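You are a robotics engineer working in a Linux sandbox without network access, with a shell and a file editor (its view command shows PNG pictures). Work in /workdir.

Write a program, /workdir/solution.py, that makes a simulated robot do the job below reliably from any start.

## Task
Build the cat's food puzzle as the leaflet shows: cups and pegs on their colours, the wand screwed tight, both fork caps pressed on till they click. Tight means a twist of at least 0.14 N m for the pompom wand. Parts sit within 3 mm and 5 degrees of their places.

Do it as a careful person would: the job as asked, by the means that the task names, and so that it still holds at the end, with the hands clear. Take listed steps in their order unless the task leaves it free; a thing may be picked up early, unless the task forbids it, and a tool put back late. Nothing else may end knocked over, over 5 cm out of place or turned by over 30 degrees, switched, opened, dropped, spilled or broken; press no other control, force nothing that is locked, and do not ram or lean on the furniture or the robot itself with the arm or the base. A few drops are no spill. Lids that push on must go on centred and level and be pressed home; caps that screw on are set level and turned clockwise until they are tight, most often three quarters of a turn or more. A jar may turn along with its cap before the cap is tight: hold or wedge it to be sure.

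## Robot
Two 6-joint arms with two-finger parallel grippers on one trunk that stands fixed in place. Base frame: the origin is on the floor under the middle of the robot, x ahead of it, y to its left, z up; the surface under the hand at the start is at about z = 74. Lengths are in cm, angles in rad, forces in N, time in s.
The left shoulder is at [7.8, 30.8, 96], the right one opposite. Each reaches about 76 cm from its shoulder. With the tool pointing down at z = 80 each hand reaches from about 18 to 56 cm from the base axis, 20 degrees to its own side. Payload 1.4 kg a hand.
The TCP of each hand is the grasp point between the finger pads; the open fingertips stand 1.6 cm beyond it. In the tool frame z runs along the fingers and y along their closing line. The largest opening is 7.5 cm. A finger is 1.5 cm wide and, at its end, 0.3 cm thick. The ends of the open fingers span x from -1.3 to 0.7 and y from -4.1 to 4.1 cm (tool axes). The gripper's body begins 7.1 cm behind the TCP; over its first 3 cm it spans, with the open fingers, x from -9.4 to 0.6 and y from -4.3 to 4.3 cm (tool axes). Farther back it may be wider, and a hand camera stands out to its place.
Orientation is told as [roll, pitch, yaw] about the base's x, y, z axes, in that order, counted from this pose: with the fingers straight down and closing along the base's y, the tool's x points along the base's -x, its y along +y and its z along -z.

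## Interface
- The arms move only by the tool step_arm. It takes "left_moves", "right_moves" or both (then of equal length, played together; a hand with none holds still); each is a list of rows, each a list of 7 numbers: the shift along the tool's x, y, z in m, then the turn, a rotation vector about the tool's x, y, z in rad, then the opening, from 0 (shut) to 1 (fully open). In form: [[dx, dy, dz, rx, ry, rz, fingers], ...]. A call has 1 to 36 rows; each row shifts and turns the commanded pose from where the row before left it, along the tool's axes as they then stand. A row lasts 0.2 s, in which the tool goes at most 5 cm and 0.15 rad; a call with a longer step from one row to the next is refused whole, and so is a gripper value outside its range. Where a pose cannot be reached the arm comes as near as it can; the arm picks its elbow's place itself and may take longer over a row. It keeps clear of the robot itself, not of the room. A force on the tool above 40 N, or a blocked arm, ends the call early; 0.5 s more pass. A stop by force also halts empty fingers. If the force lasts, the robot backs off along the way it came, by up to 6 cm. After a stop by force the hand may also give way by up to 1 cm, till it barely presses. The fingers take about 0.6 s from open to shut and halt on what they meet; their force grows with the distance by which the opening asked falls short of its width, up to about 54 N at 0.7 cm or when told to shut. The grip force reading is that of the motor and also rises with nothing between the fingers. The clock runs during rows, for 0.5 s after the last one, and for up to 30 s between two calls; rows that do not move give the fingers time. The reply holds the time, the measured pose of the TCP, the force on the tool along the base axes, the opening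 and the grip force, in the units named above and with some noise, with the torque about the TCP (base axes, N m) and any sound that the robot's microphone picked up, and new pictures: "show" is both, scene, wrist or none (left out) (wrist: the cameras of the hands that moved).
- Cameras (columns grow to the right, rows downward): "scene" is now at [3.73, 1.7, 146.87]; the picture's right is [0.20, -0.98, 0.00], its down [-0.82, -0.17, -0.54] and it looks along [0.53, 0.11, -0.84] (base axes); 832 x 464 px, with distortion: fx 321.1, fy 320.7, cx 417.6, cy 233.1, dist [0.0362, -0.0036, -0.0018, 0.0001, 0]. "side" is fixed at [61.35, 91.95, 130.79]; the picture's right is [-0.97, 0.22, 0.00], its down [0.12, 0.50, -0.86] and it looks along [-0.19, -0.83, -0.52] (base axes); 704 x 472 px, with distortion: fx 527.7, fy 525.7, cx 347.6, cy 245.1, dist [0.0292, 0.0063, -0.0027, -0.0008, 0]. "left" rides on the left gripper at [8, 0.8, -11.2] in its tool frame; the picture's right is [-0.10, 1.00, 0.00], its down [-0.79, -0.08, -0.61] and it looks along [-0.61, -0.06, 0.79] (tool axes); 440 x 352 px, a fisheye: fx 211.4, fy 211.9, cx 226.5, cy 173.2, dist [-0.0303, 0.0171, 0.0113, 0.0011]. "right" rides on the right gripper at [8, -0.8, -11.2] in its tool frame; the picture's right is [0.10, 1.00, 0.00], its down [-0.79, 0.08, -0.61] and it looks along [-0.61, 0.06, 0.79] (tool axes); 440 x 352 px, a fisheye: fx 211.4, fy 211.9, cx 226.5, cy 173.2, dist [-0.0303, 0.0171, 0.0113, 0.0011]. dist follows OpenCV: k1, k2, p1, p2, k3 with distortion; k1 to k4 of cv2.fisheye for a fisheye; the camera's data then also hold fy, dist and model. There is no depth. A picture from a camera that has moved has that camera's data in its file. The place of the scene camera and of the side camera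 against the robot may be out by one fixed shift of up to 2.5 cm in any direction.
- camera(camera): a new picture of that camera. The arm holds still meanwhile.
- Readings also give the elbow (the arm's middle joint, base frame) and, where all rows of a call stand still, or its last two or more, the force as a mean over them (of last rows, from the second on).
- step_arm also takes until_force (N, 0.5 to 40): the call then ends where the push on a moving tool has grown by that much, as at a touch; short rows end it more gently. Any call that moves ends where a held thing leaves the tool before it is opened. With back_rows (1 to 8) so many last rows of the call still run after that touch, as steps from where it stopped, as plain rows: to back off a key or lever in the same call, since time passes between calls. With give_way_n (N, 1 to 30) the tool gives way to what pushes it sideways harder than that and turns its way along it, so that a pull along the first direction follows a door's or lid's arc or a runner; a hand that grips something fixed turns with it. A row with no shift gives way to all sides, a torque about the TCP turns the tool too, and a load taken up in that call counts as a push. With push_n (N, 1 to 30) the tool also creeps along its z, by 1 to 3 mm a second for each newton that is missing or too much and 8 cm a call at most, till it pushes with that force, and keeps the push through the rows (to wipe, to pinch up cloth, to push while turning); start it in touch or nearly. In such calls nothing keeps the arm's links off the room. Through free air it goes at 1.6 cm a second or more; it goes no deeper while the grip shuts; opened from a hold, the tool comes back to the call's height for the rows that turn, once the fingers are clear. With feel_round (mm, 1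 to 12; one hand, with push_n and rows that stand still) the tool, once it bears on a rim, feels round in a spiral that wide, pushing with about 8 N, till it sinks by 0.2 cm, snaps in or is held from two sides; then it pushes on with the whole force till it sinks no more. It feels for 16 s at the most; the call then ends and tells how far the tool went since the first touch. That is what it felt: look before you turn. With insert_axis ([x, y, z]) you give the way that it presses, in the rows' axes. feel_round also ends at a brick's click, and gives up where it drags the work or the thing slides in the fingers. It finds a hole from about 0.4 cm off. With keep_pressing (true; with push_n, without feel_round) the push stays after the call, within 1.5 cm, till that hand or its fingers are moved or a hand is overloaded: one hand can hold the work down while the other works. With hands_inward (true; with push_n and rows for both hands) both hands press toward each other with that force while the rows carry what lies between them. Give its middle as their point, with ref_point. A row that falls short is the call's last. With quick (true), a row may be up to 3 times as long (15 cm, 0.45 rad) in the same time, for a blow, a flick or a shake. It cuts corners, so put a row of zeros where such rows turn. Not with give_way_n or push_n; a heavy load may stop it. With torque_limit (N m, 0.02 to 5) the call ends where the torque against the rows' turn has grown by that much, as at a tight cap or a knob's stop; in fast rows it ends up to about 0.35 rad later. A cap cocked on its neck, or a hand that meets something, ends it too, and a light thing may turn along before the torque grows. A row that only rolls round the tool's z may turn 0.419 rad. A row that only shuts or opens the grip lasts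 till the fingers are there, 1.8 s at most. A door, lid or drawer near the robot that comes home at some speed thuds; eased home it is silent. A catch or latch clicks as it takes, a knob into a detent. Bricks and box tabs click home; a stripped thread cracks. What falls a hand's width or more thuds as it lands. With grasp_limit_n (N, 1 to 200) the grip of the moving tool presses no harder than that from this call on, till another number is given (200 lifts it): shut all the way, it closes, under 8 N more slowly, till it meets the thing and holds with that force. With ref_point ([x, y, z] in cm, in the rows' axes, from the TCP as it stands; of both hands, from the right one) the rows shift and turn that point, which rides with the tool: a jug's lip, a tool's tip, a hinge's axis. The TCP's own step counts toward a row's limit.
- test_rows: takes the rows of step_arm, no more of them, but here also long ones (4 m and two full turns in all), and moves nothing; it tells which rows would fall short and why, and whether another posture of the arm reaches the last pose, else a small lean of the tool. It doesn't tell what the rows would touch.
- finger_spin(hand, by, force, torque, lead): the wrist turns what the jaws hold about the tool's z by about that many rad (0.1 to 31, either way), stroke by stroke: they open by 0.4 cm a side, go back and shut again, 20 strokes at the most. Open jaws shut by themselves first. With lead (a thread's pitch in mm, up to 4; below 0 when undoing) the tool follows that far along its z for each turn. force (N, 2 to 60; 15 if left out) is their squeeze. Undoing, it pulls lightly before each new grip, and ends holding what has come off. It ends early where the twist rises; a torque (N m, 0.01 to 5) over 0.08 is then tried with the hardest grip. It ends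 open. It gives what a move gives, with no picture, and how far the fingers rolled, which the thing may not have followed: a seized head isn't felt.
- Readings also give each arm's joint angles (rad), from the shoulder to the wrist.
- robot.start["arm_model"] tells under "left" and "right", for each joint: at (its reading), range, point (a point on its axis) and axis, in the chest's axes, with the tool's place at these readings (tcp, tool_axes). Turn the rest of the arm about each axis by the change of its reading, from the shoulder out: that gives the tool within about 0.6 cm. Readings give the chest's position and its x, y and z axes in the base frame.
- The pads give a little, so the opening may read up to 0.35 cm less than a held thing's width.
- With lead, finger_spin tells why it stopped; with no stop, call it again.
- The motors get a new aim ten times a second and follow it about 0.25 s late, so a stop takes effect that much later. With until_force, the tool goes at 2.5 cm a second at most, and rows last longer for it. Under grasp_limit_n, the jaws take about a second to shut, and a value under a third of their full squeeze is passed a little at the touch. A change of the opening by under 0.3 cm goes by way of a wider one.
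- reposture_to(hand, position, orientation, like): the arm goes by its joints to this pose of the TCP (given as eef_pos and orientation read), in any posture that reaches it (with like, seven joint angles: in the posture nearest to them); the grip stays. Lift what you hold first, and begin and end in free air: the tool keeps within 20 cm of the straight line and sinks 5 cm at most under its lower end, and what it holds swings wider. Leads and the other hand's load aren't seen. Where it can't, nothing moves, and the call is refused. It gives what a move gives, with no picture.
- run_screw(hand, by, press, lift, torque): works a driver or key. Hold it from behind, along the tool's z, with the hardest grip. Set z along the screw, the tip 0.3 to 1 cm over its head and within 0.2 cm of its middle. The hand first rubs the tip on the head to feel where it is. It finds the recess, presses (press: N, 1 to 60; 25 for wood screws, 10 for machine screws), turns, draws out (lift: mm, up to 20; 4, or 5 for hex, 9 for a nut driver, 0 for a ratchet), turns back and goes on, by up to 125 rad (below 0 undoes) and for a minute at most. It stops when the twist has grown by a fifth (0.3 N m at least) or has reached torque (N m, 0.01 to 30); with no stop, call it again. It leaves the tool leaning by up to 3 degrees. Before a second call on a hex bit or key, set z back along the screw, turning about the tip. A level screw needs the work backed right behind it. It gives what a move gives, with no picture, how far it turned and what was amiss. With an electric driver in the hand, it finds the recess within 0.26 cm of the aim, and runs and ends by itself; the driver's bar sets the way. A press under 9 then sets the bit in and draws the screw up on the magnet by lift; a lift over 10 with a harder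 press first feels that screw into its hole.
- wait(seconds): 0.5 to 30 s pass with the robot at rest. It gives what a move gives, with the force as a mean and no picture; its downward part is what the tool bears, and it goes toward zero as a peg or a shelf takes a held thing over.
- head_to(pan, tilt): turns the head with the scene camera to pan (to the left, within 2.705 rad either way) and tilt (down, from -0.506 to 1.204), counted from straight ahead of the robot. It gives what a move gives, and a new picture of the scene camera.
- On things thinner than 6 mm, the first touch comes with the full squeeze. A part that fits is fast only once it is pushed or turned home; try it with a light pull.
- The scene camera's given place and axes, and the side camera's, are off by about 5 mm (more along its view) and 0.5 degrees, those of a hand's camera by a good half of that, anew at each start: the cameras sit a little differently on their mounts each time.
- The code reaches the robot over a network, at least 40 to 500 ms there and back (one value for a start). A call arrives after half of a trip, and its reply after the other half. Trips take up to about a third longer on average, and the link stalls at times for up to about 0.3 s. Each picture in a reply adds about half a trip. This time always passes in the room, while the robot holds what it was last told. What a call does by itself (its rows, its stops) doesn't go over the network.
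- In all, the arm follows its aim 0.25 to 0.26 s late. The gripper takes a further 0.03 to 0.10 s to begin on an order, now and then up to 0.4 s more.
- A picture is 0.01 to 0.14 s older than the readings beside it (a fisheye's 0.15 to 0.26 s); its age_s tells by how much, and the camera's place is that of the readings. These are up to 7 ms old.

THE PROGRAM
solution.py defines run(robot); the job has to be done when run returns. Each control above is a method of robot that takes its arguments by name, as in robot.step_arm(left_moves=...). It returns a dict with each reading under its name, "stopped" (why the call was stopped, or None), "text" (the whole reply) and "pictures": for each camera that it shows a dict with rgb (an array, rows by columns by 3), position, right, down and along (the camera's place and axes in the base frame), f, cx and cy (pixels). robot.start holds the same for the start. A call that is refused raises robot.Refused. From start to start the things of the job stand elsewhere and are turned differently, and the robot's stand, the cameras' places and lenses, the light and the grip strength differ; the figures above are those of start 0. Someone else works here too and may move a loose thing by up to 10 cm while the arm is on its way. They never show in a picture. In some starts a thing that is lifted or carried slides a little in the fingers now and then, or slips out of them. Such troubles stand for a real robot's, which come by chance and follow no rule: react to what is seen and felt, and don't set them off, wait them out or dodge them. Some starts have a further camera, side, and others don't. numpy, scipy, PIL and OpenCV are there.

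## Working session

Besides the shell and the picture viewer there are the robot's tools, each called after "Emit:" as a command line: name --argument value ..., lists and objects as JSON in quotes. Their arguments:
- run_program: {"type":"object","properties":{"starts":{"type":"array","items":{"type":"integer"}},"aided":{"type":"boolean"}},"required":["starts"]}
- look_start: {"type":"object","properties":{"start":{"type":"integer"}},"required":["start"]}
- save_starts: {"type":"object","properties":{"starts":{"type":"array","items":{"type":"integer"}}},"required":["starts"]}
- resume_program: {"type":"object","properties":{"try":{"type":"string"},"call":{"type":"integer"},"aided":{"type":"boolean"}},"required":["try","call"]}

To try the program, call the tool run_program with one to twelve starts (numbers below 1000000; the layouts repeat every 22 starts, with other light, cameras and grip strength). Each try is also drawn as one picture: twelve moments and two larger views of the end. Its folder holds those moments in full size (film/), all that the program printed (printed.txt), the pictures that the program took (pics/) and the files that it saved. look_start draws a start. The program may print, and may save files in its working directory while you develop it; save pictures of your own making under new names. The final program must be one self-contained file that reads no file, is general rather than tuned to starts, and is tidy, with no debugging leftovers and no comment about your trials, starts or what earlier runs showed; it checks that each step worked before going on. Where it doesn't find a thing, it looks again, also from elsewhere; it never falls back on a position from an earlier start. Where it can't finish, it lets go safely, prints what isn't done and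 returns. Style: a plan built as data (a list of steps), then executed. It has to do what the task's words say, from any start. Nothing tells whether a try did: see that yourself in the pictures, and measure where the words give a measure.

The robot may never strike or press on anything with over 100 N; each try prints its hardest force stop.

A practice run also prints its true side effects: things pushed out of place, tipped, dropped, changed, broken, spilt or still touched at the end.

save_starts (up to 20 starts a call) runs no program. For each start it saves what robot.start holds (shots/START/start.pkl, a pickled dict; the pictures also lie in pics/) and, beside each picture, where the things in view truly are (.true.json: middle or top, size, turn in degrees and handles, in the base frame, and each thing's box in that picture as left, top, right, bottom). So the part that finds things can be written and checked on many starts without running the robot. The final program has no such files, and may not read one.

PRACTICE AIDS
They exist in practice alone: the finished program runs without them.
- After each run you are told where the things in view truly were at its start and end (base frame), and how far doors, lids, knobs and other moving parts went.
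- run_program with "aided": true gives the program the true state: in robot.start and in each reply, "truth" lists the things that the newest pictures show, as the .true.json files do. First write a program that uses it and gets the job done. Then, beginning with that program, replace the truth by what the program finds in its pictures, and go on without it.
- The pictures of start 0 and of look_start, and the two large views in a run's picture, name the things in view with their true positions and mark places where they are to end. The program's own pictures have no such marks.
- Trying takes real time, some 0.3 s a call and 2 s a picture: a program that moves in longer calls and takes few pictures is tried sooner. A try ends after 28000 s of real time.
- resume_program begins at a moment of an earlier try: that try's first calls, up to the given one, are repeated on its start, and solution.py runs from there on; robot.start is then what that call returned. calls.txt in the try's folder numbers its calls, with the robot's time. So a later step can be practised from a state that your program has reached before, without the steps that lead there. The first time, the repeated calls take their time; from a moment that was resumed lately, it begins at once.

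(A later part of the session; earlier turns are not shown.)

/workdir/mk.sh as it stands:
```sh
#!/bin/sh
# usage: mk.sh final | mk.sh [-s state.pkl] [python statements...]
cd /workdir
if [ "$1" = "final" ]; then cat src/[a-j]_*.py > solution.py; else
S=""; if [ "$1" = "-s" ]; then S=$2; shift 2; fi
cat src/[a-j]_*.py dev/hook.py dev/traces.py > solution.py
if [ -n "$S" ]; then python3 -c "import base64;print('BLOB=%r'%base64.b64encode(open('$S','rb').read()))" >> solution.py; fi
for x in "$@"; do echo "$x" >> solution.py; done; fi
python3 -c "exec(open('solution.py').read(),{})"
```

```bash
cd /workdir && pkill -f 'feas.py \[17' ; cat /tmp/o2 | tail -2; (timeout 560 python3 dev/fake.py 8 0.01 1 > /tmp/f8 2>&1; cat /tmp/f8; cat /tmp/o3; grep -a -E '!!!!|END|###|Error' runs/f_start8/say.txt | head -30)
```

```text
11 drag 45s ['[0.0 0.0 18.5]d [-28.0 -3.8 0.0]mm', '[0.0 0.0 -2.7]d [-19.6 20.4 0.0]mm'] cpu 116 wdR fkR> fkL fkR[1,4] dmL cpL[1,4] cpL sgR(11) tgR(19) tgR(16) tgR(14) SHED MAKESHIFT:None sgR>(14)[4,inf] sgR feR feR feR cpL(6) cpL cpL ldL(6) ldL ldL
13 drag 12s [] cpu 48 wdR fkR fkR dmL cpL cpL sgR(7) sgR tgR tgR tgR feR feR feR cpL(7) cpL(7) cpL ldL ldL ldL
18 drag 12s [] cpu 71 wdR fkR fkR dmL cpL cpL sgL sgR tgR tgR tgR feL> feL feL feR> feL cpR(17)[1,7] cpL> cpR cpL ldR(14) ldL(6) ldL
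  82  176s      ### FELL fork (46.4 -46.8 76.1 y52 l90)
  83  182s   recover !!!! Trouble: the fork slipped out of the fingers
 141  319s      ### FELL drum (65.8 24.7 76.1 y-151 l120)
 142  326s   recover !!!! Trouble: the drum slipped out of the fingers
 174  389s   recover !!!! Trouble: the drum did not stay in its place
 205  450s   recover !!!! Trouble: the drum did not stay in its place
 234  509s   recover !!!! Trouble: the drum did not stay in its place
 263  569s   recover !!!! Trouble: the drum did not stay in its place
 293  629s   recover !!!! Trouble: the drum did not stay in its place
 322  686s   recover !!!! Trouble: the drum did not stay in its place
 352  744s   recover !!!! Trouble: the drum did not stay in its place
 434  903s      ### FELL tall peg (38.4 -17.2 77.2 y17 l90)
 435  908s   recover !!!! Trouble: the tall peg slipped out of the fingers
 447  952s     ### HIT -0.37 short peg right
 448  953s     ### HIT -0.37 short peg right
```

```bash
cd /workdir && W=190 ./lf f_start8 135 210 | cut -c1-190 | head -90
```

```text
 135 = look l good 0 bias [-0.0 0.0 -0.0]d [0.0 0.0 0.0]mm
 135 = spot 0.96 moved [0.0 0.0 -0.0]d [0.4 0.1 -0.4]mm
 137 = reach_in miss [0.0 0.0 0.0]d [-0.0 0.0 -0.0]mm
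 138 = look l good 0 bias [0.0 0.0 0.0]d [0.0 0.0 0.0]mm
 139 mv lag [0. 0. -0.] F [0 0 0] Tq [0 0 0.3] w 4.2 0 
 140 picked lag [0. 0. -0.] F [0 0 0] Tq [0 0 0.3] w 4.2 0 
 140 press_in tilt 53 view -0.79 0.51 room 2.4 gap 1.6
 141 ### FELL drum (65.8 24.7 76.1 y-151 l120)
 142 recover !!!! Trouble: the drum slipped out of the fingers
 142 print trouble: the drum slipped out of the fingers
 145 search drum
 145 examine [65.6 24.5 75.2]
 146 = look l good 0 bias [0.0 -0.0 0.0]d [0.0 -0.0 0.0]mm
 148 = look l good 204 bias [-0.0 0.0 0.0]d [-0.0 0.1 0.0]mm
 148 = find_fallen cpu 15
 148 = examine 0.98 (65.8 24.7 76.1 y-151 l0)
 148 = search (65.8 24.7 76.1 y-151 l0)
 148 = find_missing 
 148 = next_carry purple drum at (65.8 24.7 76.1 y-151 l0) left g5 t48 w4.9 -> board(-8.1 5.0 7.2 y0 l0) 
 148 pick drum
 149 = look l good 0 bias [-0.0 0.0 0.0]d [0.0 0.0 0.0]mm
 149 = spot 0.95 moved [0.0 0.0 -0.0]d [0.4 0.2 -0.3]mm
 151 = reach_in miss [-0.0 -0.0 -0.0]d [0.0 -0.0 0.0]mm
 152 = look l good 0 bias [0.0 -0.0 -0.0]d [0.0 0.0 -0.0]mm
 153 mv lag [0. 0. -0.] F [0 0 0] Tq [0 0 0.3] w 4.800000000000001 0 
 154 picked lag [0. 0. -0.] F [0 0 0] Tq [0 0 0.3] w 4.800000000000001 0 
 154 press_in tilt 50 view -1.00 0.08 room 4.1 gap 0.7
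 157 = ask_to_watch far 18 along 1.00 cpu 1.3
 157 = look r good 154 bias [-0.0 0.0 -0.0]d [0.0 -0.0 0.0]mm
 158 = look l good 148 bias [-0.0 0.0 -0.0]d [-0.1 0.0 0.1]mm
 158 = look_at_load 76/78 127/131 moved [-0.2 -0.1 -0.0]d [-0.3 0.1 0.1]mm
 160 = look r good 40 bias [0.0 0.0 -0.0]d [0.0 -0.2 0.1]mm
 161 = look l good 161 bias [0.0 0.0 -0.0]d [-0.2 -0.0 0.1]mm
 161 = look_at_load 54/56 121/124 moved [-0.0 -0.0 -0.0]d [0.0 -0.0 -0.0]mm
 161 = hover [-0.0 -0.0 -0.1]d [0.0 0.1 22.5]mm
 162 dn [-0.0 -0.0 -0.0]d [0.0 0.0 19.8]mm lag [0. 0. -0.] F [0 0 0] Tq [0 0 0.3] w 4.800000000000001 0 
 163 dn [-0.0 -0.0 -0.0]d [0.0 0.0 17.1]mm lag [0. 0. -0.] F [0 0 0] Tq [0 0 0.3] w 4.800000000000001 0 
 164 dn [-0.0 -0.0 -0.0]d [0.0 0.0 14.4]mm lag [0. 0. -0.] F [0 0 0] Tq [0 0 0.3] w 4.800000000000001 0 
 165 dn [-0.0 -0.0 -0.0]d [0.0 0.0 9.4]mm lag [0. 0. -0.] F [0 0 0] Tq [0 0 0.3] w 4.800000000000001 0 
 166 dn [-0.0 -0.0 -0.0]d [0.0 0.0 4.4]mm lag [0. 0. -0.] F [0 0 0] Tq [0 0 0.3] w 4.800000000000001 0 
 167 dn [-0.0 -0.0 -0.0]d [0.0 0.0 -0.6]mm lag [0. 0. -0.] F [0 0 0] Tq [0 0 0.3] w 4.800000000000001 0 
 167 = sink_straight [-0.0 -0.0 -0.0]d [0.0 0.0 -0.6]mm F0
 168 = look r good 19 bias [-0.0 0.0 -0.0]d [0.0 -0.2 -0.0]mm
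 169 = look l good 150 bias [0.0 0.0 -0.0]d [-0.2 0.0 0.1]mm
 169 = look_at_load 36/38 84/85 moved [0.1 0.1 0.0]d [0.2 0.0 -0.1]mm
 169 = sits_home True [-0.1 -0.1 0.0]d [-0.1 -0.0 -0.6]mm
 169 let_go 
 174 = look r good 19 bias [-0.0 -0.0 -0.0]d [0.0 -0.2 0.0]mm
 174 = look l good 117 bias [0.0 0.0 -0.0]d [-0.0 0.0 0.1]mm
 174 = still_there False 0.08 off [0.4 4.3 -3.0]d [-0.9 -2.7 -3.6]mm
 174 recover !!!! Trouble: the drum did not stay in its place
 174 print trouble: the drum did not stay in its place
 178 search drum
 178 examine [57.47 -11.65 77.6 ]
 179 = look r good 73 bias [0.0 -0.0 -0.0]d [0.1 -0.0 0.0]mm
 180 = look r good 35 bias [0.0 -0.0 0.0]d [0.0 -0.0 0.0]mm
 180 = find_fallen cpu 14
 180 = examine 0.96 (55.2 -11.5 78.5 y178 l0)
 180 = search (55.2 -11.5 78.5 y178 l0)
 180 = find_missing 
 180 = next_carry purple drum at (55.2 -11.5 78.5 y178 l0) right g3 t30 w4.9 -> board(-8.1 5.0 7.2 y0 l0) 
 180 pick drum
 181 = look r good 208 bias [0.0 0.0 -0.0]d [-0.0 -0.0 0.0]mm
 181 = spot 0.94 moved [0.0 0.0 -0.0]d [-0.2 0.0 0.2]mm
 183 = reach_in miss [-0.0 -0.0 -0.0]d [-0.0 -0.0 0.0]mm
 184 = look r good 179 bias [0.0 0.0 -0.0]d [-0.0 0.0 0.0]mm
 185 mv lag [0. 0. 0.] F [0 0 0] Tq [0 0 0.3] w 4.800000000000001 0 
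 186 picked lag [0. 0. 0.] F [0 0 0] Tq [0 0 0.3] w 4.800000000000001 0 
 186 press_in tilt 30 view -0.92 -0.06 room 8.0 gap 2.5
 189 = ask_to_watch far 24 along 0.94 cpu 0.9
 189 = look l good 41 bias [0.0 0.0 -0.0]d [-0.0 -0.0 -0.0]mm
 190 = look r good 176 bias [0.0 0.0 -0.0]d [0.0 -0.0 -0.0]mm
 190 = look_at_load 108/112 118/120 moved [-0.0 -0.0 0.0]d [0.2 0.0 -0.2]mm
 192 = look l good 41 bias [0.0 0.0 -0.0]d [-0.1 -0.1 -0.0]mm
 193 = look r good 201 bias [-0.0 0.0 -0.0]d [-0.0 0.0 -0.0]mm
 193 = look_at_load 96/99 107/109 moved [0.0 0.0 0.0]d [0.0 0.0 0.0]mm
 193 = hover [-0.0 -0.0 0.0]d [0.0 0.0 22.5]mm
 194 dn [-0.0 -0.0 0.0]d [0.0 0.0 19.8]mm lag [-0. 0. 0.] F [0 0 0] Tq [0 0 0.3] w 4.800000000000001 0 
 195 dn [-0.0 -0.0 0.0]d [0.0 0.0 17.1]mm lag [-0. 0. 0.] F [0 0 0] Tq [0 0 0.3] w 4.800000000000001 0 
 196 dn [-0.0 -0.0 0.0]d [0.0 0.0 14.4]mm lag [0. 0. 0.] F [0 0 0] Tq [0 0 0.3] w 4.800000000000001 0 
 197 dn [-0.0 -0.0 0.0]d [0.0 0.0 9.4]mm lag [0. 0. 0.] F [0 0 0] Tq [0 0 0.3] w 4.800000000000001 0 
 198 dn [-0.0 -0.0 0.0]d [0.0 0.0 4.4]mm lag [0. 0. 0.] F [0 0 0] Tq [0 0 0.3] w 4.800000000000001 0 
 199 dn [-0.0 -0.0 0.0]d [0.0 0.0 -0.6]mm lag [0. 0. 0.] F [0 0 0] Tq [0 0 0.3] w 4.800000000000001 0 
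 199 = sink_straight [-0.0 -0.0 0.0]d [0.0 0.0 -0.6]mm F0
 200 = look l good 21 bias [0.0 0.0 -0.0]d [-0.1 -0.1 -0.0]mm
 201 = look r good 197 bias [0.0 0.0 0.0]d [-0.2 0.0 -0.0]mm
 201 = look_at_load 72/74 71/72 moved [-0.1 -0.1 0.0]d [0.2 -0.0 -0.1]mm
 201 = sits_home True [0.1 0.1 0.1]d [-0.0 0.0 -0.6]mm
 201 let_go 
 205 = look l good 21 bias [0.0 0.0 -0.0]d [-0.0 -0.1 -0.1]mm
```

```bash
cd /workdir && ./mk.sh 'CAP=5000' && cp -r src /tmp/src_038 && python3 -c "import ast;ast.parse(open('solution.py').read())"
```

```text
(no output)
```

Emit:
run_program --starts '[89,90,93,94,95,96,97,98,100,102,104,105]'

```text
start 89: the program ran to its end; ended at 1851 s after 799 calls; force stops 0; side effects: none; picture: runs/038_start89/film.png
truly, at the start (base frame, cm): puzzle board middle [55.0, 1.3, 75.6], turned -88.0 degrees; treat cup middle [47.7, 56.0, 75.5], turned -102.0 degrees; cup lid middle [32.6, 8.6, 75.5], turned -160.0 degrees; treat cup middle [53.0, 36.3, 75.5], turned -86.0 degrees; cup lid middle [56.0, 27.9, 75.5], turned -158.0 degrees; treat cup middle [29.1, 22.0, 75.5], turned -94.0 degrees; cup lid middle [36.5, 48.4, 75.5], turned 107.0 degrees; wavy fence middle [52.5, -21.3, 76.6], turned -108.0 degrees; wavy fence middle [51.2, -25.1, 76.6], turned -108.0 degrees; wavy fence middle [50.0, -28.9, 76.6], turned -108.0 degrees; tall peg middle [64.1, -27.5, 77.9], turned -108.0 degrees; tall peg middle [60.5, -23.9, 77.9], turned -108.0 degrees; tall peg middle [57.7, -32.7, 77.9], turned -108.0 degrees; short peg middle [36.4, -31.8, 76.2], turned -116.0 degrees; short peg middle [31.1, -11.6, 76.2], turned 171.0 degrees; drum fork middle [48.5, -33.7, 78.1], turned -108.0 degrees
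truly, at the end (base frame, cm): puzzle board middle [49.1, 4.3, 75.6], turned -87.0 degrees; treat cup middle [41.9, 16.1, 76.7], turned -68.0 degrees; cup lid middle [41.9, 16.1, 79.0], turned -143.0 degrees; treat cup middle [42.2, 10.2, 76.7], turned -122.0 degrees; cup lid middle [42.5, 4.2, 79.0], turned 129.0 degrees; treat cup middle [42.5, 4.2, 76.7], turned 166.0 degrees; cup lid middle [42.1, 10.2, 79.0], turned 67.0 degrees; wavy fence middle [44.9, -9.7, 77.4], turned -87.0 degrees; wavy fence middle [44.7, -6.1, 77.4], turned -87.0 degrees; wavy fence middle [44.6, -2.5, 77.4], turned -87.0 degrees; tall peg middle [57.8, -8.9, 78.7], turned -87.0 degrees; tall peg middle [57.6, -4.5, 78.7], turned -87.0 degrees; tall peg middle [57.4, -0.1, 78.7], turned -59.0 degrees; short peg middle [53.2, -7.0, 77.5], turned -86.0 degrees; short peg middle [53.1, -2.5, 77.5], turned 162.0 degrees; drum fork middle [53.9, 7.2, 78.9], turned -87.0 degrees
the puzzle is built

start 90: the program ran to its end; ended at 3734 s after 1203 calls; force stops 0; side effects: none; picture: runs/038_start90/film.png
truly, at the start (base frame, cm): puzzle board middle [54.5, 17.0, 75.6], turned -90.0 degrees; treat cup middle [35.3, 29.7, 75.5], turned -17.0 degrees; cup lid middle [43.1, 56.3, 75.5], turned -51.0 degrees; treat cup middle [52.4, 58.5, 75.5], turned 167.0 degrees; cup lid middle [47.6, 40.1, 75.5], turned 12.0 degrees; treat cup middle [33.5, 41.9, 75.5], turned -27.0 degrees; cup lid middle [73.0, 56.2, 75.5], turned -77.0 degrees; wavy fence middle [35.8, -9.5, 76.6], turned -66.0 degrees; wavy fence middle [37.5, -13.1, 76.6], turned -66.0 degrees; wavy fence middle [39.1, -16.8, 76.6], turned -66.0 degrees; tall peg middle [48.6, -6.2, 77.9],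 turned -66.0 degrees; tall peg middle [43.6, -6.0, 77.9], turned -66.0 degrees; tall peg middle [47.3, -14.4, 77.9], turned -66.0 degrees; short peg middle [38.4, 15.6, 76.2], turned -54.0 degrees; short peg middle [70.5, 14.2, 76.2], turned 69.0 degrees; drum fork middle [41.1, -21.3, 78.1], turned -66.0 degrees
truly, at the end (base frame, cm): puzzle board middle [53.0, 17.0, 75.6], turned -87.0 degrees; treat cup middle [45.7, 28.8, 76.7], turned -14.0 degrees; cup lid middle [46.0, 22.9, 79.0], turned -87.0 degrees; treat cup middle [46.0, 22.8, 76.7], turned 127.0 degrees; cup lid middle [45.7, 28.9, 79.0], turned 17.0 degrees; treat cup middle [46.4, 16.8, 76.7], turned -170.0 degrees; cup lid middle [46.5, 16.8, 79.0], turned -114.0 degrees; wavy fence middle [48.6, 10.1, 77.4], turned -86.0 degrees; wavy fence middle [49.0, 3.0, 77.4], turned -87.0 degrees; wavy fence middle [48.9, 6.5, 77.4], turned -87.0 degrees; tall peg middle [61.3, 12.7, 78.7], turned 3.0 degrees; tall peg middle [61.8, 3.9, 78.7], turned -98.0 degrees; tall peg middle [61.5, 8.3, 78.7], turned -25.0 degrees; short peg middle [57.0, 10.2, 77.5], turned -1.0 degrees; short peg middle [57.3, 5.8, 77.5], turned 40.0 degrees; drum fork middle [57.9, 19.9, 78.9], turned -87.0 degrees
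not done: caps

start 93: the program ran to its end; ended at 1657 s after 672 calls; force stops 0; side effects: none; picture: runs/038_start93/film.png
truly, at the start (base frame, cm): puzzle board middle [54.2, 19.3, 75.6], turned -88.0 degrees; treat cup middle [40.7, 41.0, 75.5], turned -61.0 degrees; cup lid middle [67.9, 58.1, 75.5], turned 109.0 degrees; treat cup middle [49.4, 40.5, 75.5], turned 116.0 degrees; cup lid middle [39.4, 64.0, 75.5], turned 149.0 degrees; treat cup middle [34.0, 12.3, 75.5], turned -48.0 degrees; cup lid middle [53.5, 48.9, 75.5], turned -13.0 degrees; wavy fence middle [38.1, -4.8, 76.6], turned -91.0 degrees; wavy fence middle [38.0, -8.8, 76.6], turned -91.0 degrees; wavy fence middle [37.9, -12.7, 76.6], turned -91.0 degrees; tall peg middle [51.0, -7.4, 77.9], turned -91.0 degrees; tall peg middle [46.6, -5.0, 77.9], turned -91.0 degrees; tall peg middle [46.4, -14.2, 77.9], turned -91.0 degrees; short peg middle [57.1, -1.0, 76.2], turned -12.0 degrees; short peg middle [65.7, -1.4, 76.2], turned 82.0 degrees; drum fork middle [37.8, -17.7, 78.1], turned -91.0 degrees
truly, at the end (base frame, cm): puzzle board middle [49.9, 19.2, 75.6], turned -88.0 degrees; treat cup middle [42.9, 31.2, 76.7], turned -80.0 degrees; cup lid middle [43.4, 19.2, 79.0], turned 67.0 degrees; treat cup middle [43.1, 25.2, 76.7], turned 82.0 degrees; cup lid middle [43.0, 31.1, 79.0], turned 107.0 degrees; treat cup middle [43.4, 19.2, 76.7], turned -142.0 degrees; cup lid middle [43.2, 25.2, 79.0], turned -46.0 degrees; wavy fence middle [45.3, 12.5, 77.4], turned -88.0 degrees; wavy fence middle [45.4, 8.9, 77.4], turned -88.0 degrees; wavy fence middle [45.6, 5.3, 77.4], turned -88.0 degrees; tall peg middle [58.2, 10.3, 78.7], turned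 -58.0 degrees; tall peg middle [58.1, 14.7, 78.7], turned -47.0 degrees; tall peg middle [58.4, 5.9, 78.7], turned -50.0 degrees; short peg middle [53.8, 12.4, 77.5], turned 47.0 degrees; short peg middle [53.9, 8.0, 77.5], turned 77.0 degrees; drum fork middle [54.9, 22.0, 78.9], turned -88.0 degrees
the puzzle is built

start 94: the program ran to its end; ended at 1747 s after 770 calls; force stops 0; side effects: none; picture: runs/038_start94/film.png
truly, at the start (base frame, cm): puzzle board middle [44.8, 22.8, 75.6], turned 179.0 degrees; treat cup middle [66.1, 35.1, 75.5], turned -172.0 degrees; cup lid middle [69.8, 50.2, 75.5], turned -77.0 degrees; treat cup middle [45.6, 40.5, 75.5], turned -171.0 degrees; cup lid middle [29.1, 43.6, 75.5], turned 78.0 degrees; treat cup middle [38.3, 67.3, 75.5], turned -4.0 degrees; cup lid middle [60.1, 55.0, 75.5], turned 115.0 degrees; wavy fence middle [44.3, -11.2, 76.6], turned -74.0 degrees; wavy fence middle [45.4, -15.0, 76.6], turned -74.0 degrees; wavy fence middle [46.6, -18.8, 76.6], turned -74.0 degrees; tall peg middle [57.4, -9.7, 77.9], turned -74.0 degrees; tall peg middle [52.5, -8.8, 77.9], turned -74.0 degrees; tall peg middle [55.1, -17.6, 77.9], turned -74.0 degrees; short peg middle [45.0, 0.5, 76.2], turned -22.0 degrees; short peg middle [37.7, 9.5, 76.2], turned -90.0 degrees; drum fork middle [48.0, -23.6, 78.1], turned -74.0 degrees
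truly, at the end (base frame, cm): puzzle board middle [44.8, 22.8, 75.6], turned 179.0 degrees; treat cup middle [57.1, 29.1, 76.7], turned 179.0 degrees; cup lid middle [45.1, 29.4, 79.0], turned -113.0 degrees; treat cup middle [51.2, 29.2, 76.7], turned 115.0 degrees; cup lid middle [57.1, 29.0, 79.0], turned 19.0 degrees; treat cup middle [45.1, 29.4, 76.7], turned 50.0 degrees; cup lid middle [51.2, 29.3, 79.0], turned 92.0 degrees; wavy fence middle [38.3, 27.7, 77.4], turned 179.0 degrees; wavy fence middle [31.1, 27.8, 77.4], turned -1.0 degrees; wavy fence middle [34.7, 27.7, 77.4], turned -1.0 degrees; tall peg middle [31.0, 15.0, 78.7], turned -42.0 degrees; tall peg middle [35.5, 15.0, 78.7], turned -42.0 degrees; tall peg middle [39.8, 14.8, 78.7], turned -42.0 degrees; short peg middle [33.3, 19.4, 77.5], turned -3.0 degrees; short peg middle [37.7, 19.3, 77.5], turned -100.0 degrees; drum fork middle [47.3, 17.7, 78.9], turned -1.0 degrees
the puzzle is built

start 95: the program ran to its end; ended at 2031 s after 775 calls; force stops 0; side effects: none; picture: runs/038_start95/film.png
truly, at the start (base frame, cm): puzzle board middle [59.7, 1.7, 75.6], turned -94.0 degrees; treat cup middle [57.4, 42.3, 75.5], turned 5.0 degrees; cup lid middle [51.1, 25.9, 75.5], turned -10.0 degrees; treat cup middle [35.3, 39.1, 75.5], turned -13.0 degrees; cup lid middle [45.8, 50.5, 75.5], turned 173.0 degrees; treat cup middle [62.9, 50.0, 75.5], turned 156.0 degrees; cup lid middle [48.9, 42.6, 75.5], turned 63.0 degrees; wavy fence middle [46.1, -24.5, 76.6], turned -83.0 degrees; wavy fence middle [46.5, -28.5, 76.6], turned -83.0 degrees; wavy fence middle [47.0, -32.5, 76.6], turned -83.0 degrees; tall peg middle [59.3, -25.3, 77.9], turned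 -83.0 degrees; tall peg middle [54.5, -23.5, 77.9], turned -83.0 degrees; tall peg middle [55.6, -32.7, 77.9], turned -83.0 degrees; short peg middle [41.2, -13.4, 76.2], turned 51.0 degrees; short peg middle [74.1, -41.7, 76.2], turned 100.0 degrees; drum fork middle [47.6, -37.4, 78.1], turned -83.0 degrees
truly, at the end (base frame, cm): puzzle board middle [51.1, 0.1, 75.6], turned -67.0 degrees; treat cup middle [40.2, 8.7, 76.7], turned -49.0 degrees; cup lid middle [45.0, -2.3, 79.0], turned -57.0 degrees; treat cup middle [42.6, 3.2, 76.7], turned -127.0 degrees; cup lid middle [42.6, 3.3, 79.0], turned 109.0 degrees; treat cup middle [45.0, -2.3, 76.7], turned 115.0 degrees; cup lid middle [40.2, 8.7, 79.0], turned 22.0 degrees; wavy fence middle [49.3, -7.9, 77.4], turned -67.0 degrees; wavy fence middle [50.7, -11.2, 77.4], turned -67.0 degrees; wavy fence middle [52.1, -14.6, 77.4], turned -67.0 degrees; tall peg middle [63.9, -9.4, 78.7], turned -67.0 degrees; tall peg middle [62.1, -5.3, 78.7], turned -67.0 degrees; tall peg middle [60.4, -1.3, 78.7], turned -26.0 degrees; short peg middle [57.3, -5.0, 77.5], turned 71.0 degrees; short peg middle [58.9, -9.0, 77.5], turned 132.0 degrees; drum fork middle [50.4, 14.5, 78.9], turned -67.0 degrees
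the puzzle is built

start 96: the program ran to its end; ended at 1688 s after 670 calls; force stops 0; side effects: none; picture: runs/038_start96/film.png
truly, at the start (base frame, cm): puzzle board middle [46.9, -5.7, 75.6], turned 179.0 degrees; treat cup middle [59.1, 31.0, 75.5], turned -22.0 degrees; cup lid middle [51.0, 37.6, 75.5], turned -35.0 degrees; treat cup middle [39.1, 15.1, 75.5], turned -161.0 degrees; cup lid middle [27.6, 25.2, 75.5], turned -48.0 degrees; treat cup middle [31.3, 12.7, 75.5], turned -156.0 degrees; cup lid middle [45.3, 47.0, 75.5], turned -167.0 degrees; wavy fence middle [47.9, -25.8, 76.6], turned -88.0 degrees; wavy fence middle [48.0, -29.8, 76.6], turned -88.0 degrees; wavy fence middle [48.2, -33.8, 76.6], turned -88.0 degrees; tall peg middle [60.9, -27.6, 77.9], turned -88.0 degrees; tall peg middle [56.4, -25.5, 77.9], turned -88.0 degrees; tall peg middle [56.7, -34.7, 77.9], turned -88.0 degrees; short peg middle [37.1, -20.2, 76.2], turned 136.0 degrees; short peg middle [67.1, -47.4, 76.2], turned -64.0 degrees; drum fork middle [48.4, -38.8, 78.1], turned -88.0 degrees
truly, at the end (base frame, cm): puzzle board middle [46.9, -5.7, 75.6], turned 179.0 degrees; treat cup middle [59.2, 0.7, 76.7], turned -56.0 degrees; cup lid middle [59.2, 0.8, 79.0], turned -74.0 degrees; treat cup middle [53.2, 0.8, 76.7], turned -174.0 degrees; cup lid middle [47.1, 0.9, 79.0], turned -19.0 degrees; treat cup middle [47.1, 0.9, 76.7], turned -174.0 degrees; cup lid middle [53.3, 0.8, 79.0], turned 143.0 degrees; wavy fence middle [36.7, -0.6, 77.4], turned -1.0 degrees; wavy fence middle [40.4, -0.8, 77.4], turned -1.0 degrees; wavy fence middle [33.2, -0.6, 77.4], turned -1.0 degrees; tall peg middle [33.1, -13.4,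 78.7], turned -62.0 degrees; tall peg middle [41.9, -13.5, 78.7], turned -82.0 degrees; tall peg middle [37.5, -13.5, 78.7], turned -60.0 degrees; short peg middle [39.8, -9.1, 77.5], turned 64.0 degrees; short peg middle [35.4, -9.0, 77.5], turned -11.0 degrees; drum fork middle [60.4, -10.9, 78.9], turned -1.0 degrees
the puzzle is built

start 97: the program ran to its end; ended at 3485 s after 1257 calls; force stops 3, the hardest at 64 N; side effects: none; picture: runs/038_start97/film.png
truly, at the start (base frame, cm): puzzle board middle [47.0, 5.7, 75.6], turned 170.0 degrees; treat cup middle [21.9, 22.3, 75.5], turned -97.0 degrees; cup lid middle [53.5, 24.8, 75.5], turned 125.0 degrees; treat cup middle [22.2, 36.0, 75.5], turned -3.0 degrees; cup lid middle [51.1, 40.5, 75.5], turned 34.0 degrees; treat cup middle [43.4, 31.3, 75.5], turned 55.0 degrees; cup lid middle [74.1, 36.0, 75.5], turned -109.0 degrees; wavy fence middle [44.0, -12.9, 76.6], turned -99.0 degrees; wavy fence middle [43.3, -16.8, 76.6], turned -99.0 degrees; wavy fence middle [42.7, -20.8, 76.6], turned -99.0 degrees; tall peg middle [56.4, -17.2, 77.9], turned -99.0 degrees; tall peg middle [52.4, -14.2, 77.9], turned -99.0 degrees; tall peg middle [50.9, -23.3, 77.9], turned -99.0 degrees; short peg middle [32.6, -28.3, 74.8], turned -103.0 degrees; short peg middle [59.9, -43.0, 76.2], turned -89.0 degrees; drum fork middle [41.9, -25.7, 78.1], turned -99.0 degrees
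truly, at the end (base frame, cm): puzzle board middle [45.9, -13.2, 75.6], turned -173.0 degrees; treat cup middle [57.2, -5.1, 76.7], turned 51.0 degrees; cup lid middle [57.2, -5.1, 79.0], turned 102.0 degrees; treat cup middle [51.3, -5.9, 76.7], turned 51.0 degrees; cup lid middle [51.3, -6.0, 79.0], turned -17.0 degrees; treat cup middle [45.3, -6.6, 76.7], turned -33.0 degrees; cup lid middle [45.4, -6.6, 79.0], turned -160.0 degrees; wavy fence middle [31.6, -10.3, 77.4], turned 8.0 degrees; wavy fence middle [35.2, -9.8, 77.4], turned 7.0 degrees; wavy fence middle [38.7, -9.3, 77.4], turned 7.0 degrees; tall peg middle [33.5, -23.0, 78.7], turned -124.0 degrees; tall peg middle [37.8, -22.4, 78.7], turned -67.0 degrees; tall peg middle [42.2, -21.8, 78.7], turned -65.0 degrees; short peg middle [35.1, -18.3, 77.5], turned -98.0 degrees; short peg middle [39.5, -17.7, 77.5], turned -8.0 degrees; drum fork middle [49.1, -17.8, 78.9], turned -172.0 degrees
the puzzle is built

start 98: the program ran to its end; ended at 2225 s after 802 calls; force stops 0; side effects: none; picture: runs/038_start98/film.png
truly, at the start (base frame, cm): puzzle board middle [54.2, 10.9, 75.6], turned -84.0 degrees; treat cup middle [35.1, 23.7, 75.5], turned -86.0 degrees; cup lid middle [26.7, 20.4, 75.5], turned -108.0 degrees; treat cup middle [40.6, 59.7, 75.5], turned -85.0 degrees; cup lid middle [49.4, 60.2, 75.5], turned 51.0 degrees; treat cup middle [37.0, 52.1, 75.5], turned -25.0 degrees; cup lid middle [41.5, 38.5, 75.5], turned -57.0 degrees; wavy fence middle [47.9, -15.4, 76.6], turned -82.0 degrees; wavy fence middle [48.4, -19.4, 76.6], turned -82.0 degrees; wavy fence middle [49.0, -23.4, 76.6], turned -82.0 degrees; tall peg middle [61.1, -15.9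, 77.9], turned -82.0 degrees; tall peg middle [56.3, -14.3, 77.9], turned -82.0 degrees; tall peg middle [57.6, -23.4, 77.9], turned -82.0 degrees; short peg middle [36.5, 9.9, 76.2], turned -106.0 degrees; short peg middle [29.5, -4.1, 76.2], turned -162.0 degrees; drum fork middle [49.7, -28.3, 78.1], turned -82.0 degrees
truly, at the end (base frame, cm): puzzle board middle [52.4, 10.8, 75.6], turned -85.0 degrees; treat cup middle [44.7, 22.3, 76.7], turned -112.0 degrees; cup lid middle [45.2, 16.3, 79.0], turned -70.0 degrees; treat cup middle [45.2, 16.4, 76.7], turned -150.0 degrees; cup lid middle [45.9, 10.3, 79.0], turned -5.0 degrees; treat cup middle [45.9, 10.3, 76.7], turned -177.0 degrees; cup lid middle [44.6, 22.4, 79.0], turned -82.0 degrees; wavy fence middle [49.0, -3.4, 77.4], turned -85.0 degrees; wavy fence middle [48.6, 0.2, 77.4], turned -85.0 degrees; wavy fence middle [48.2, 3.7, 77.4], turned -85.0 degrees; tall peg middle [61.6, -2.0, 78.7], turned -75.0 degrees; tall peg middle [61.3, 2.4, 78.7], turned -54.0 degrees; tall peg middle [60.8, 6.8, 78.7], turned -54.0 degrees; short peg middle [56.7, 4.2, 77.5], turned -110.0 degrees; short peg middle [57.1, -0.2, 77.5], turned 170.0 degrees; drum fork middle [56.1, 24.8, 78.9], turned -85.0 degrees
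the puzzle is built

start 100: the program ran to its end; ended at 2154 s after 821 calls; force stops 0; side effects: none; picture: runs/038_start100/film.png
truly, at the start (base frame, cm): puzzle board middle [57.2, 11.6, 75.6], turned -95.0 degrees; treat cup middle [36.8, 7.3, 75.5], turned -55.0 degrees; cup lid middle [58.6, 46.1, 75.5], turned -74.0 degrees; treat cup middle [48.9, 49.7, 75.5], turned -133.0 degrees; cup lid middle [38.4, 60.0, 75.5], turned -165.0 degrees; treat cup middle [36.7, 34.6, 75.5], turned -100.0 degrees; cup lid middle [63.0, 33.4, 75.5], turned 158.0 degrees; wavy fence middle [47.5, -10.5, 76.6], turned -90.0 degrees; wavy fence middle [47.5, -14.5, 76.6], turned -90.0 degrees; wavy fence middle [47.5, -18.5, 76.6], turned -90.0 degrees; tall peg middle [60.5, -12.8, 77.9], turned -90.0 degrees; tall peg middle [56.0, -10.5, 77.9], turned -90.0 degrees; tall peg middle [56.0, -19.7, 77.9], turned -90.0 degrees; short peg middle [70.5, -23.8, 76.2], turned -170.0 degrees; short peg middle [36.8, -37.2, 76.2], turned 167.0 degrees; drum fork middle [47.5, -23.5, 78.1], turned -90.0 degrees
truly, at the end (base frame, cm): puzzle board middle [52.2, 10.7, 75.6], turned -86.0 degrees; treat cup middle [44.7, 22.3, 76.7], turned -48.0 degrees; cup lid middle [45.2, 16.3, 79.0], turned -109.0 degrees; treat cup middle [45.2, 16.3, 76.7], turned -87.0 degrees; cup lid middle [44.6, 22.3, 79.0], turned 118.0 degrees; treat cup middle [45.6, 10.4, 76.7], turned 140.0 degrees; cup lid middle [45.6, 10.4, 79.0], turned 132.0 degrees; wavy fence middle [48.4, -3.4, 77.4], turned -86.0 degrees; wavy fence middle [48.1, 0.2, 77.4], turned -86.0 degrees; wavy fence middle [47.9, 3.8, 77.4], turned -86.0 degrees; tall peg middle [61.2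, -2.3, 78.7], turned -86.0 degrees; tall peg middle [60.8, 2.1, 78.7], turned -56.0 degrees; tall peg middle [60.5, 6.5, 78.7], turned -67.0 degrees; short peg middle [56.6, -0.4, 77.5], turned -155.0 degrees; short peg middle [56.3, 4.0, 77.5], turned -122.0 degrees; drum fork middle [57.0, 13.7, 78.9], turned -86.0 degrees
not done: caps

start 102: the program ran to its end; ended at 1991 s after 716 calls; force stops 0; side effects: none; picture: runs/038_start102/film.png
truly, at the start (base frame, cm): puzzle board middle [42.2, 12.7, 75.6], turned 9.0 degrees; treat cup middle [57.7, 57.9, 75.5], turned 167.0 degrees; cup lid middle [39.8, 35.6, 75.5], turned -92.0 degrees; treat cup middle [30.8, 31.8, 75.5], turned -95.0 degrees; cup lid middle [48.1, 37.6, 75.5], turned -138.0 degrees; treat cup middle [23.8, 30.8, 75.5], turned -113.0 degrees; cup lid middle [67.5, 56.6, 75.5], turned -180.0 degrees; wavy fence middle [47.2, -8.3, 76.6], turned -86.0 degrees; wavy fence middle [47.5, -12.3, 76.6], turned -86.0 degrees; wavy fence middle [47.8, -16.3, 76.6], turned -86.0 degrees; tall peg middle [60.4, -9.7, 77.9], turned -86.0 degrees; tall peg middle [55.7, -7.7, 77.9], turned -86.0 degrees; tall peg middle [56.3, -16.9, 77.9], turned -86.0 degrees; short peg middle [38.7, -31.9, 76.2], turned 112.0 degrees; short peg middle [64.0, 10.6, 76.2], turned 85.0 degrees; drum fork middle [48.1, -21.3, 78.1], turned -86.0 degrees
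truly, at the end (base frame, cm): puzzle board middle [42.2, 12.7, 75.6], turned 9.0 degrees; treat cup middle [31.3, 4.2, 76.7], turned 94.0 degrees; cup lid middle [31.3, 4.1, 79.0], turned -147.0 degrees; treat cup middle [37.2, 5.2, 76.7], turned -138.0 degrees; cup lid middle [37.2, 5.2, 79.0], turned 157.0 degrees; treat cup middle [43.2, 6.2, 76.7], turned -132.0 degrees; cup lid middle [43.2, 6.2, 79.0], turned 142.0 degrees; wavy fence middle [49.5, 9.0, 77.4], turned 9.0 degrees; wavy fence middle [53.1, 9.7, 77.4], turned -171.0 degrees; wavy fence middle [56.6, 10.2, 77.4], turned -170.0 degrees; tall peg middle [50.0, 22.1, 78.7], turned -110.0 degrees; tall peg middle [45.7, 21.4, 78.7], turned -51.0 degrees; tall peg middle [54.3, 22.8, 78.7], turned -101.0 degrees; short peg middle [52.9, 18.2, 77.5], turned -130.0 degrees; short peg middle [48.6, 17.4, 77.5], turned 63.0 degrees; drum fork middle [38.8, 17.2, 78.9], turned -171.0 degrees
the puzzle is built

start 104: the program ran to its end; ended at 1919 s after 724 calls; force stops 1, the hardest at 40 N; side effects: none; picture: runs/038_start104/film.png
truly, at the start (base frame, cm): puzzle board middle [51.8, 6.9, 75.6], turned 5.0 degrees; treat cup middle [46.3, 31.0, 75.5], turned 101.0 degrees; cup lid middle [45.0, 40.0, 75.5], turned 52.0 degrees; treat cup middle [34.2, 25.9, 75.5], turned 127.0 degrees; cup lid middle [47.2, 56.0, 75.5], turned 99.0 degrees; treat cup middle [48.4, 64.0, 75.5], turned -105.0 degrees; cup lid middle [36.4, 42.8, 75.5], turned 123.0 degrees; wavy fence middle [43.0, -12.4, 76.6], turned -109.0 degrees; wavy fence middle [41.7, -16.2, 76.6], turned -109.0 degrees; wavy fence middle [40.4, -19.9, 76.6], turned -109.0 degrees; tall peg middle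 [54.5, -18.8, 77.9], turned -109.0 degrees; tall peg middle [51.0, -15.2, 77.9], turned -109.0 degrees; tall peg middle [48.0, -23.9, 77.9], turned -109.0 degrees; short peg middle [68.0, -12.4, 76.2], turned -71.0 degrees; short peg middle [44.5, -39.5, 74.8], turned -19.0 degrees; drum fork middle [38.7, -24.7, 78.1], turned -109.0 degrees
truly, at the end (base frame, cm): puzzle board middle [46.1, 5.1, 75.6], turned -14.0 degrees; treat cup middle [32.8, 1.6, 76.7], turned 49.0 degrees; cup lid middle [38.6, 0.2, 79.0], turned -4.0 degrees; treat cup middle [38.6, 0.2, 76.7], turned 89.0 degrees; cup lid middle [44.4, -1.3, 79.0], turned 27.0 degrees; treat cup middle [44.3, -1.3, 76.7], turned 132.0 degrees; cup lid middle [32.8, 1.5, 79.0], turned 43.0 degrees; wavy fence middle [58.4, -2.9, 77.4], turned -14.0 degrees; wavy fence middle [54.9, -2.1, 77.4], turned -14.0 degrees; wavy fence middle [51.4, -1.2, 77.4], turned -14.0 degrees; tall peg middle [57.0, 10.6, 78.7], turned -75.0 degrees; tall peg middle [52.7, 11.7, 78.7], turned -84.0 degrees; tall peg middle [61.2, 9.6, 78.7], turned -64.0 degrees; short peg middle [53.8, 6.9, 77.5], turned -19.0 degrees; short peg middle [58.1, 5.9, 77.5], turned 61.0 degrees; drum fork middle [44.8, 10.6, 78.9], turned 166.0 degrees
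not done: caps

start 105: the program ran to its end; ended at 3571 s after 952 calls; force stops 0; side effects: none; picture: runs/038_start105/film.png
truly, at the start (base frame, cm): puzzle board middle [42.7, 10.6, 75.6], turned -175.0 degrees; treat cup middle [35.2, 26.7, 75.5], turned -99.0 degrees; cup lid middle [60.6, 29.4, 75.5], turned -75.0 degrees; treat cup middle [41.8, 51.1, 75.5], turned 141.0 degrees; cup lid middle [53.7, 37.0, 75.5], turned 157.0 degrees; treat cup middle [41.9, 26.9, 75.5], turned -67.0 degrees; cup lid middle [51.6, 48.3, 75.5], turned 96.0 degrees; wavy fence middle [36.5, -14.2, 76.6], turned -93.0 degrees; wavy fence middle [36.3, -18.2, 76.6], turned -93.0 degrees; wavy fence middle [36.1, -22.2, 76.6], turned -93.0 degrees; tall peg middle [49.4, -17.2, 77.9], turned -93.0 degrees; tall peg middle [45.0, -14.7, 77.9], turned -93.0 degrees; tall peg middle [44.5, -23.9, 77.9], turned -93.0 degrees; short peg middle [78.7, -11.4, 76.2], turned 117.0 degrees; short peg middle [41.8, -7.2, 76.2], turned -117.0 degrees; drum fork middle [35.8, -27.2, 78.1], turned -93.0 degrees
truly, at the end (base frame, cm): puzzle board middle [42.7, 10.6, 75.6], turned -175.0 degrees; treat cup middle [54.3, 18.3, 76.7], turned -13.0 degrees; cup lid middle [42.2, 17.2, 79.0], turned -92.0 degrees; treat cup middle [48.3, 17.8, 76.7], turned 137.0 degrees; cup lid middle [54.2, 18.3, 79.0], turned 137.0 degrees; treat cup middle [42.3, 17.2, 76.7], turned -75.0 degrees; cup lid middle [48.3, 17.8, 79.0], turned 61.0 degrees; wavy fence middle [35.7, 14.9, 77.4], turned -175.0 degrees; wavy fence middle [28.6, 14.2, 77.4], turned 5.0 degrees; wavy fence middle [32.2, 14.5, 77.4], turned 5.0 degrees; tall peg middle [29.8, 1.4, 78.7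], turned -35.0 degrees; tall peg middle [34.2, 1.8, 78.7], turned -56.0 degrees; tall peg middle [38.6, 2.2, 78.7], turned -86.0 degrees; short peg middle [19.5, 2.8, 5.4], turned -141.0 degrees; short peg middle [36.0, 6.4, 77.5], turned -39.0 degrees; drum fork middle [45.8, 5.9, 78.9], turned 5.0 degrees
not done: pegs
```

```bash
cd /workdir; for s in 89 90 93 94 95 96 97 98 100 102 104 105; do echo "== $s"; grep -a -E '!!!!|END|next_carry.*none|LOOKFAIL|Traceback|stopped in row.*force' runs/038_start$s/say.txt | sed 's/  */ /g; s/recover !!!! //' | cut -c1-130; done
```

```text
== 89
 799 1851s END cpu 397 wall 2754
== 90
 262 722s Changed: the drum lies elsewhere
 308 861s Trouble: the cap can't be handed over
 354 1109s Changed: the cap lies a little otherwise
 363 1164s Trouble: the cap can't be handed over
 574 1866s Trouble: the tall peg slipped out of the fingers
 829 2514s Trouble: the cup slipped out of the fingers
 953 2890s Trouble: not every part is in its place
1201 3721s Trouble: not every part is in its place
1203 3734s END cpu 1128 wall 4710
== 93
 672 1657s END cpu 320 wall 2467
== 94
 770 1747s END cpu 299 wall 2444
== 95
 237 722s Changed: the drum lies a little otherwise
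 324 913s Changed: the cap lies a little otherwise
 392 1076s Changed: the short peg lies a little otherwise
 775 2031s END cpu 397 wall 2805
== 96
 468 1220s LOOKFAIL left the board is not where it was
 670 1688s END cpu 306 wall 2351
== 97
 455 1201s LOOKFAIL left the board is not where it was
 474 1238s LOOKFAIL left the board is not where it was
 494 1278s LOOKFAIL left the board is not where it was
 499 1287s Trouble: the fence can't be brought over its place
 531 1390s LOOKFAIL left the board is not where it was
 553 1456s LOOKFAIL left the board is not where it was
 562 1495s LOOKFAIL left the board is not where it was
 587 1563s LOOKFAIL left the board is not where it was
 634 1714s LOOKFAIL left the board is not where it was
 644 1752s LOOKFAIL left the board is not where it was
 671 1820s LOOKFAIL left the board is not where it was
 681 1860s LOOKFAIL left the board is not where it was
 728 2007s LOOKFAIL left the board is not where it was
 750 2094s LOOKFAIL left the board is not where it was
 773 2156s LOOKFAIL left the board is not where it was
 806 2252s LOOKFAIL left the board is not where it was
 832 2334s LOOKFAIL left the board is not where it was
 859 2414s LOOKFAIL left the board is not where it was
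 871 2475s LOOKFAIL left the board is not where it was
 893 2513s LOOKFAIL left the board is not where it was
 917 2546s Trouble: there is no clear way for the arm
 927 2611s Changed: the fence slid in the fingers
 973 2725s ~ step_arm stopped in row 16 (right hand): the force on the tool passed its limit at 64 N (the readings are from after 
 973 2725s Trouble: the fence can't be brought over its place
 975 2733s ~ step_arm stopped in row 23 (right hand): the force on the tool passed its limit at 52 N (the readings are from after 
 975 2733s Trouble: the arm was stopped on its way
 977 2736s ~ step_arm stopped in row 5 (right hand): the force on the tool passed its limit at 51 N (the readings are from after t
 977 2736s Trouble: the arm was stopped on its way
 989 2761s Trouble: the fence did not stay in its place
1257 3485s END cpu 815 wall 4693
== 98
 802 2225s END cpu 436 wall 2944
== 100
 245 711s Changed: the drum lies a little otherwise
 341 945s Changed: the cap lies a little otherwise
 341 945s = next_carry none
 341 945s Trouble: no way to get at a part for the caps
 345 966s = next_carry none
 345 966s Trouble: no way to get at a part for the caps
 570 1433s Changed: the cup lies elsewhere
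 801 2040s Trouble: not every part is in its place
 804 2054s = next_carry none
 804 2054s Trouble: no way to get at a part for the caps
 805 2060s = next_carry none
 805 2060s Trouble: no way to get at a part for the caps
 818 2138s Trouble: not every part is in its place
 821 2153s END cpu 372 wall 2843
== 102
 716 1991s END cpu 358 wall 2720
== 104
 268 753s Trouble: the arm was stopped on its way
 272 765s = next_carry none
 272 765s Trouble: no way to get at a part for the caps
 273 770s = next_carry none
 273 770s Trouble: no way to get at a part for the caps
 638 1606s Changed: the lid lies a little otherwise
 702 1792s Trouble: not every part is in its place
 706 1816s Trouble: the arm was stopped on its way
 709 1823s = next_carry none
 709 1823s Trouble: no way to get at a part for the caps
 710 1827s = next_carry none
 710 1827s Trouble: no way to get at a part for the caps
 721 1903s Trouble: not every part is in its place
 724 1919s END cpu 452 wall 2911
== 105
 270 735s Trouble: the short peg can't be handed over
 274 769s Trouble: the short peg slipped out of the fingers
 380 1142s LOOKFAIL left the board is not where it was
 397 1166s = next_carry none
 397 1166s Trouble: no way to get at a part for the pegs
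 434 1376s = next_carry none
 434 1376s Trouble: no way to get at a part for the pegs
 566 1858s LOOKFAIL left the board is not where it was
 758 2313s Trouble: not every part is in its place
 806 2616s = next_carry none
 806 2616s Trouble: no way to get at a part for the pegs
 821 2726s Trouble: the short peg is not where it was
 876 3077s = next_carry none
 876 3077s Trouble: no way to get at a part for the pegs
 949 3554s Trouble: not every part is in its place
 952 3570s END cpu 804 wall 4280
```

```bash
cd /workdir && cat sk; ./sk 038_start90 240 400 | cut -c1-200; echo; ./sk 038_start100 225 350 | cut -c1-200; echo; ./sk 038_start104 225 280 | cut -c1-200
```

```text
#!/bin/sh
# sk dir [from to]: skeleton log
W=400 /workdir/lf $1 ${2:-0} ${3:-99999} | grep -E 'next_carry|!!!!|###|REFUSED|END|= examine|hand_over|shed|= drag_board|= best_drag|Error|print|inspect|~' | grep -Ev 'print trouble|torque grew|heard: snap|test_rows' | sed -E 's/= next_carry [a-z]+ //; s/ at \([^)]* (l[0-9]+)\)/ \1/; s/ l0//g; s/ y0//; s/recover !!!! //; s/ -> (board|table|holder)\(([-0-9.]+ [-0-9.]+)[^)]*\)/>\1 \2/; s/ (l|r)(eft|ight) g/ \1 g/' | cut -c1-${W:-110} | tr '\n' ';'; echo
 260 drum l g3 t30 w4.9>board -8.1 5.0 ; 262 Changed: the drum lies elsewhere; 262 drum l g2 t15 w4.9>board -8.1 5.0 ; 296 cap l g-1 t11 w4.3>board -13.6 5.0 ; 308 hand_over left; 308 Trouble: the cap

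 244 drum l g2 t15 w4.9>board -8.1 5.0 ; 245 Changed: the drum lies a little otherwise; 245 drum l g1 t0 w4.9>board -8.1 5.0 ; 280 cap l g2 t0 w4.2>board -13.6 5.0 ; 339 cap l g9 t55 w4.2>board -2.6 5

 239 cap l g3 t10 w4.2>board -13.6 5.0 ; 267 cap l g-1 t54 w4.3>board -2.6 5.0 ; 268 ~ step_arm stopped in row 27 (left hand): the arm was blocked; the commanded pose is now the measured one; 268 Trou
```

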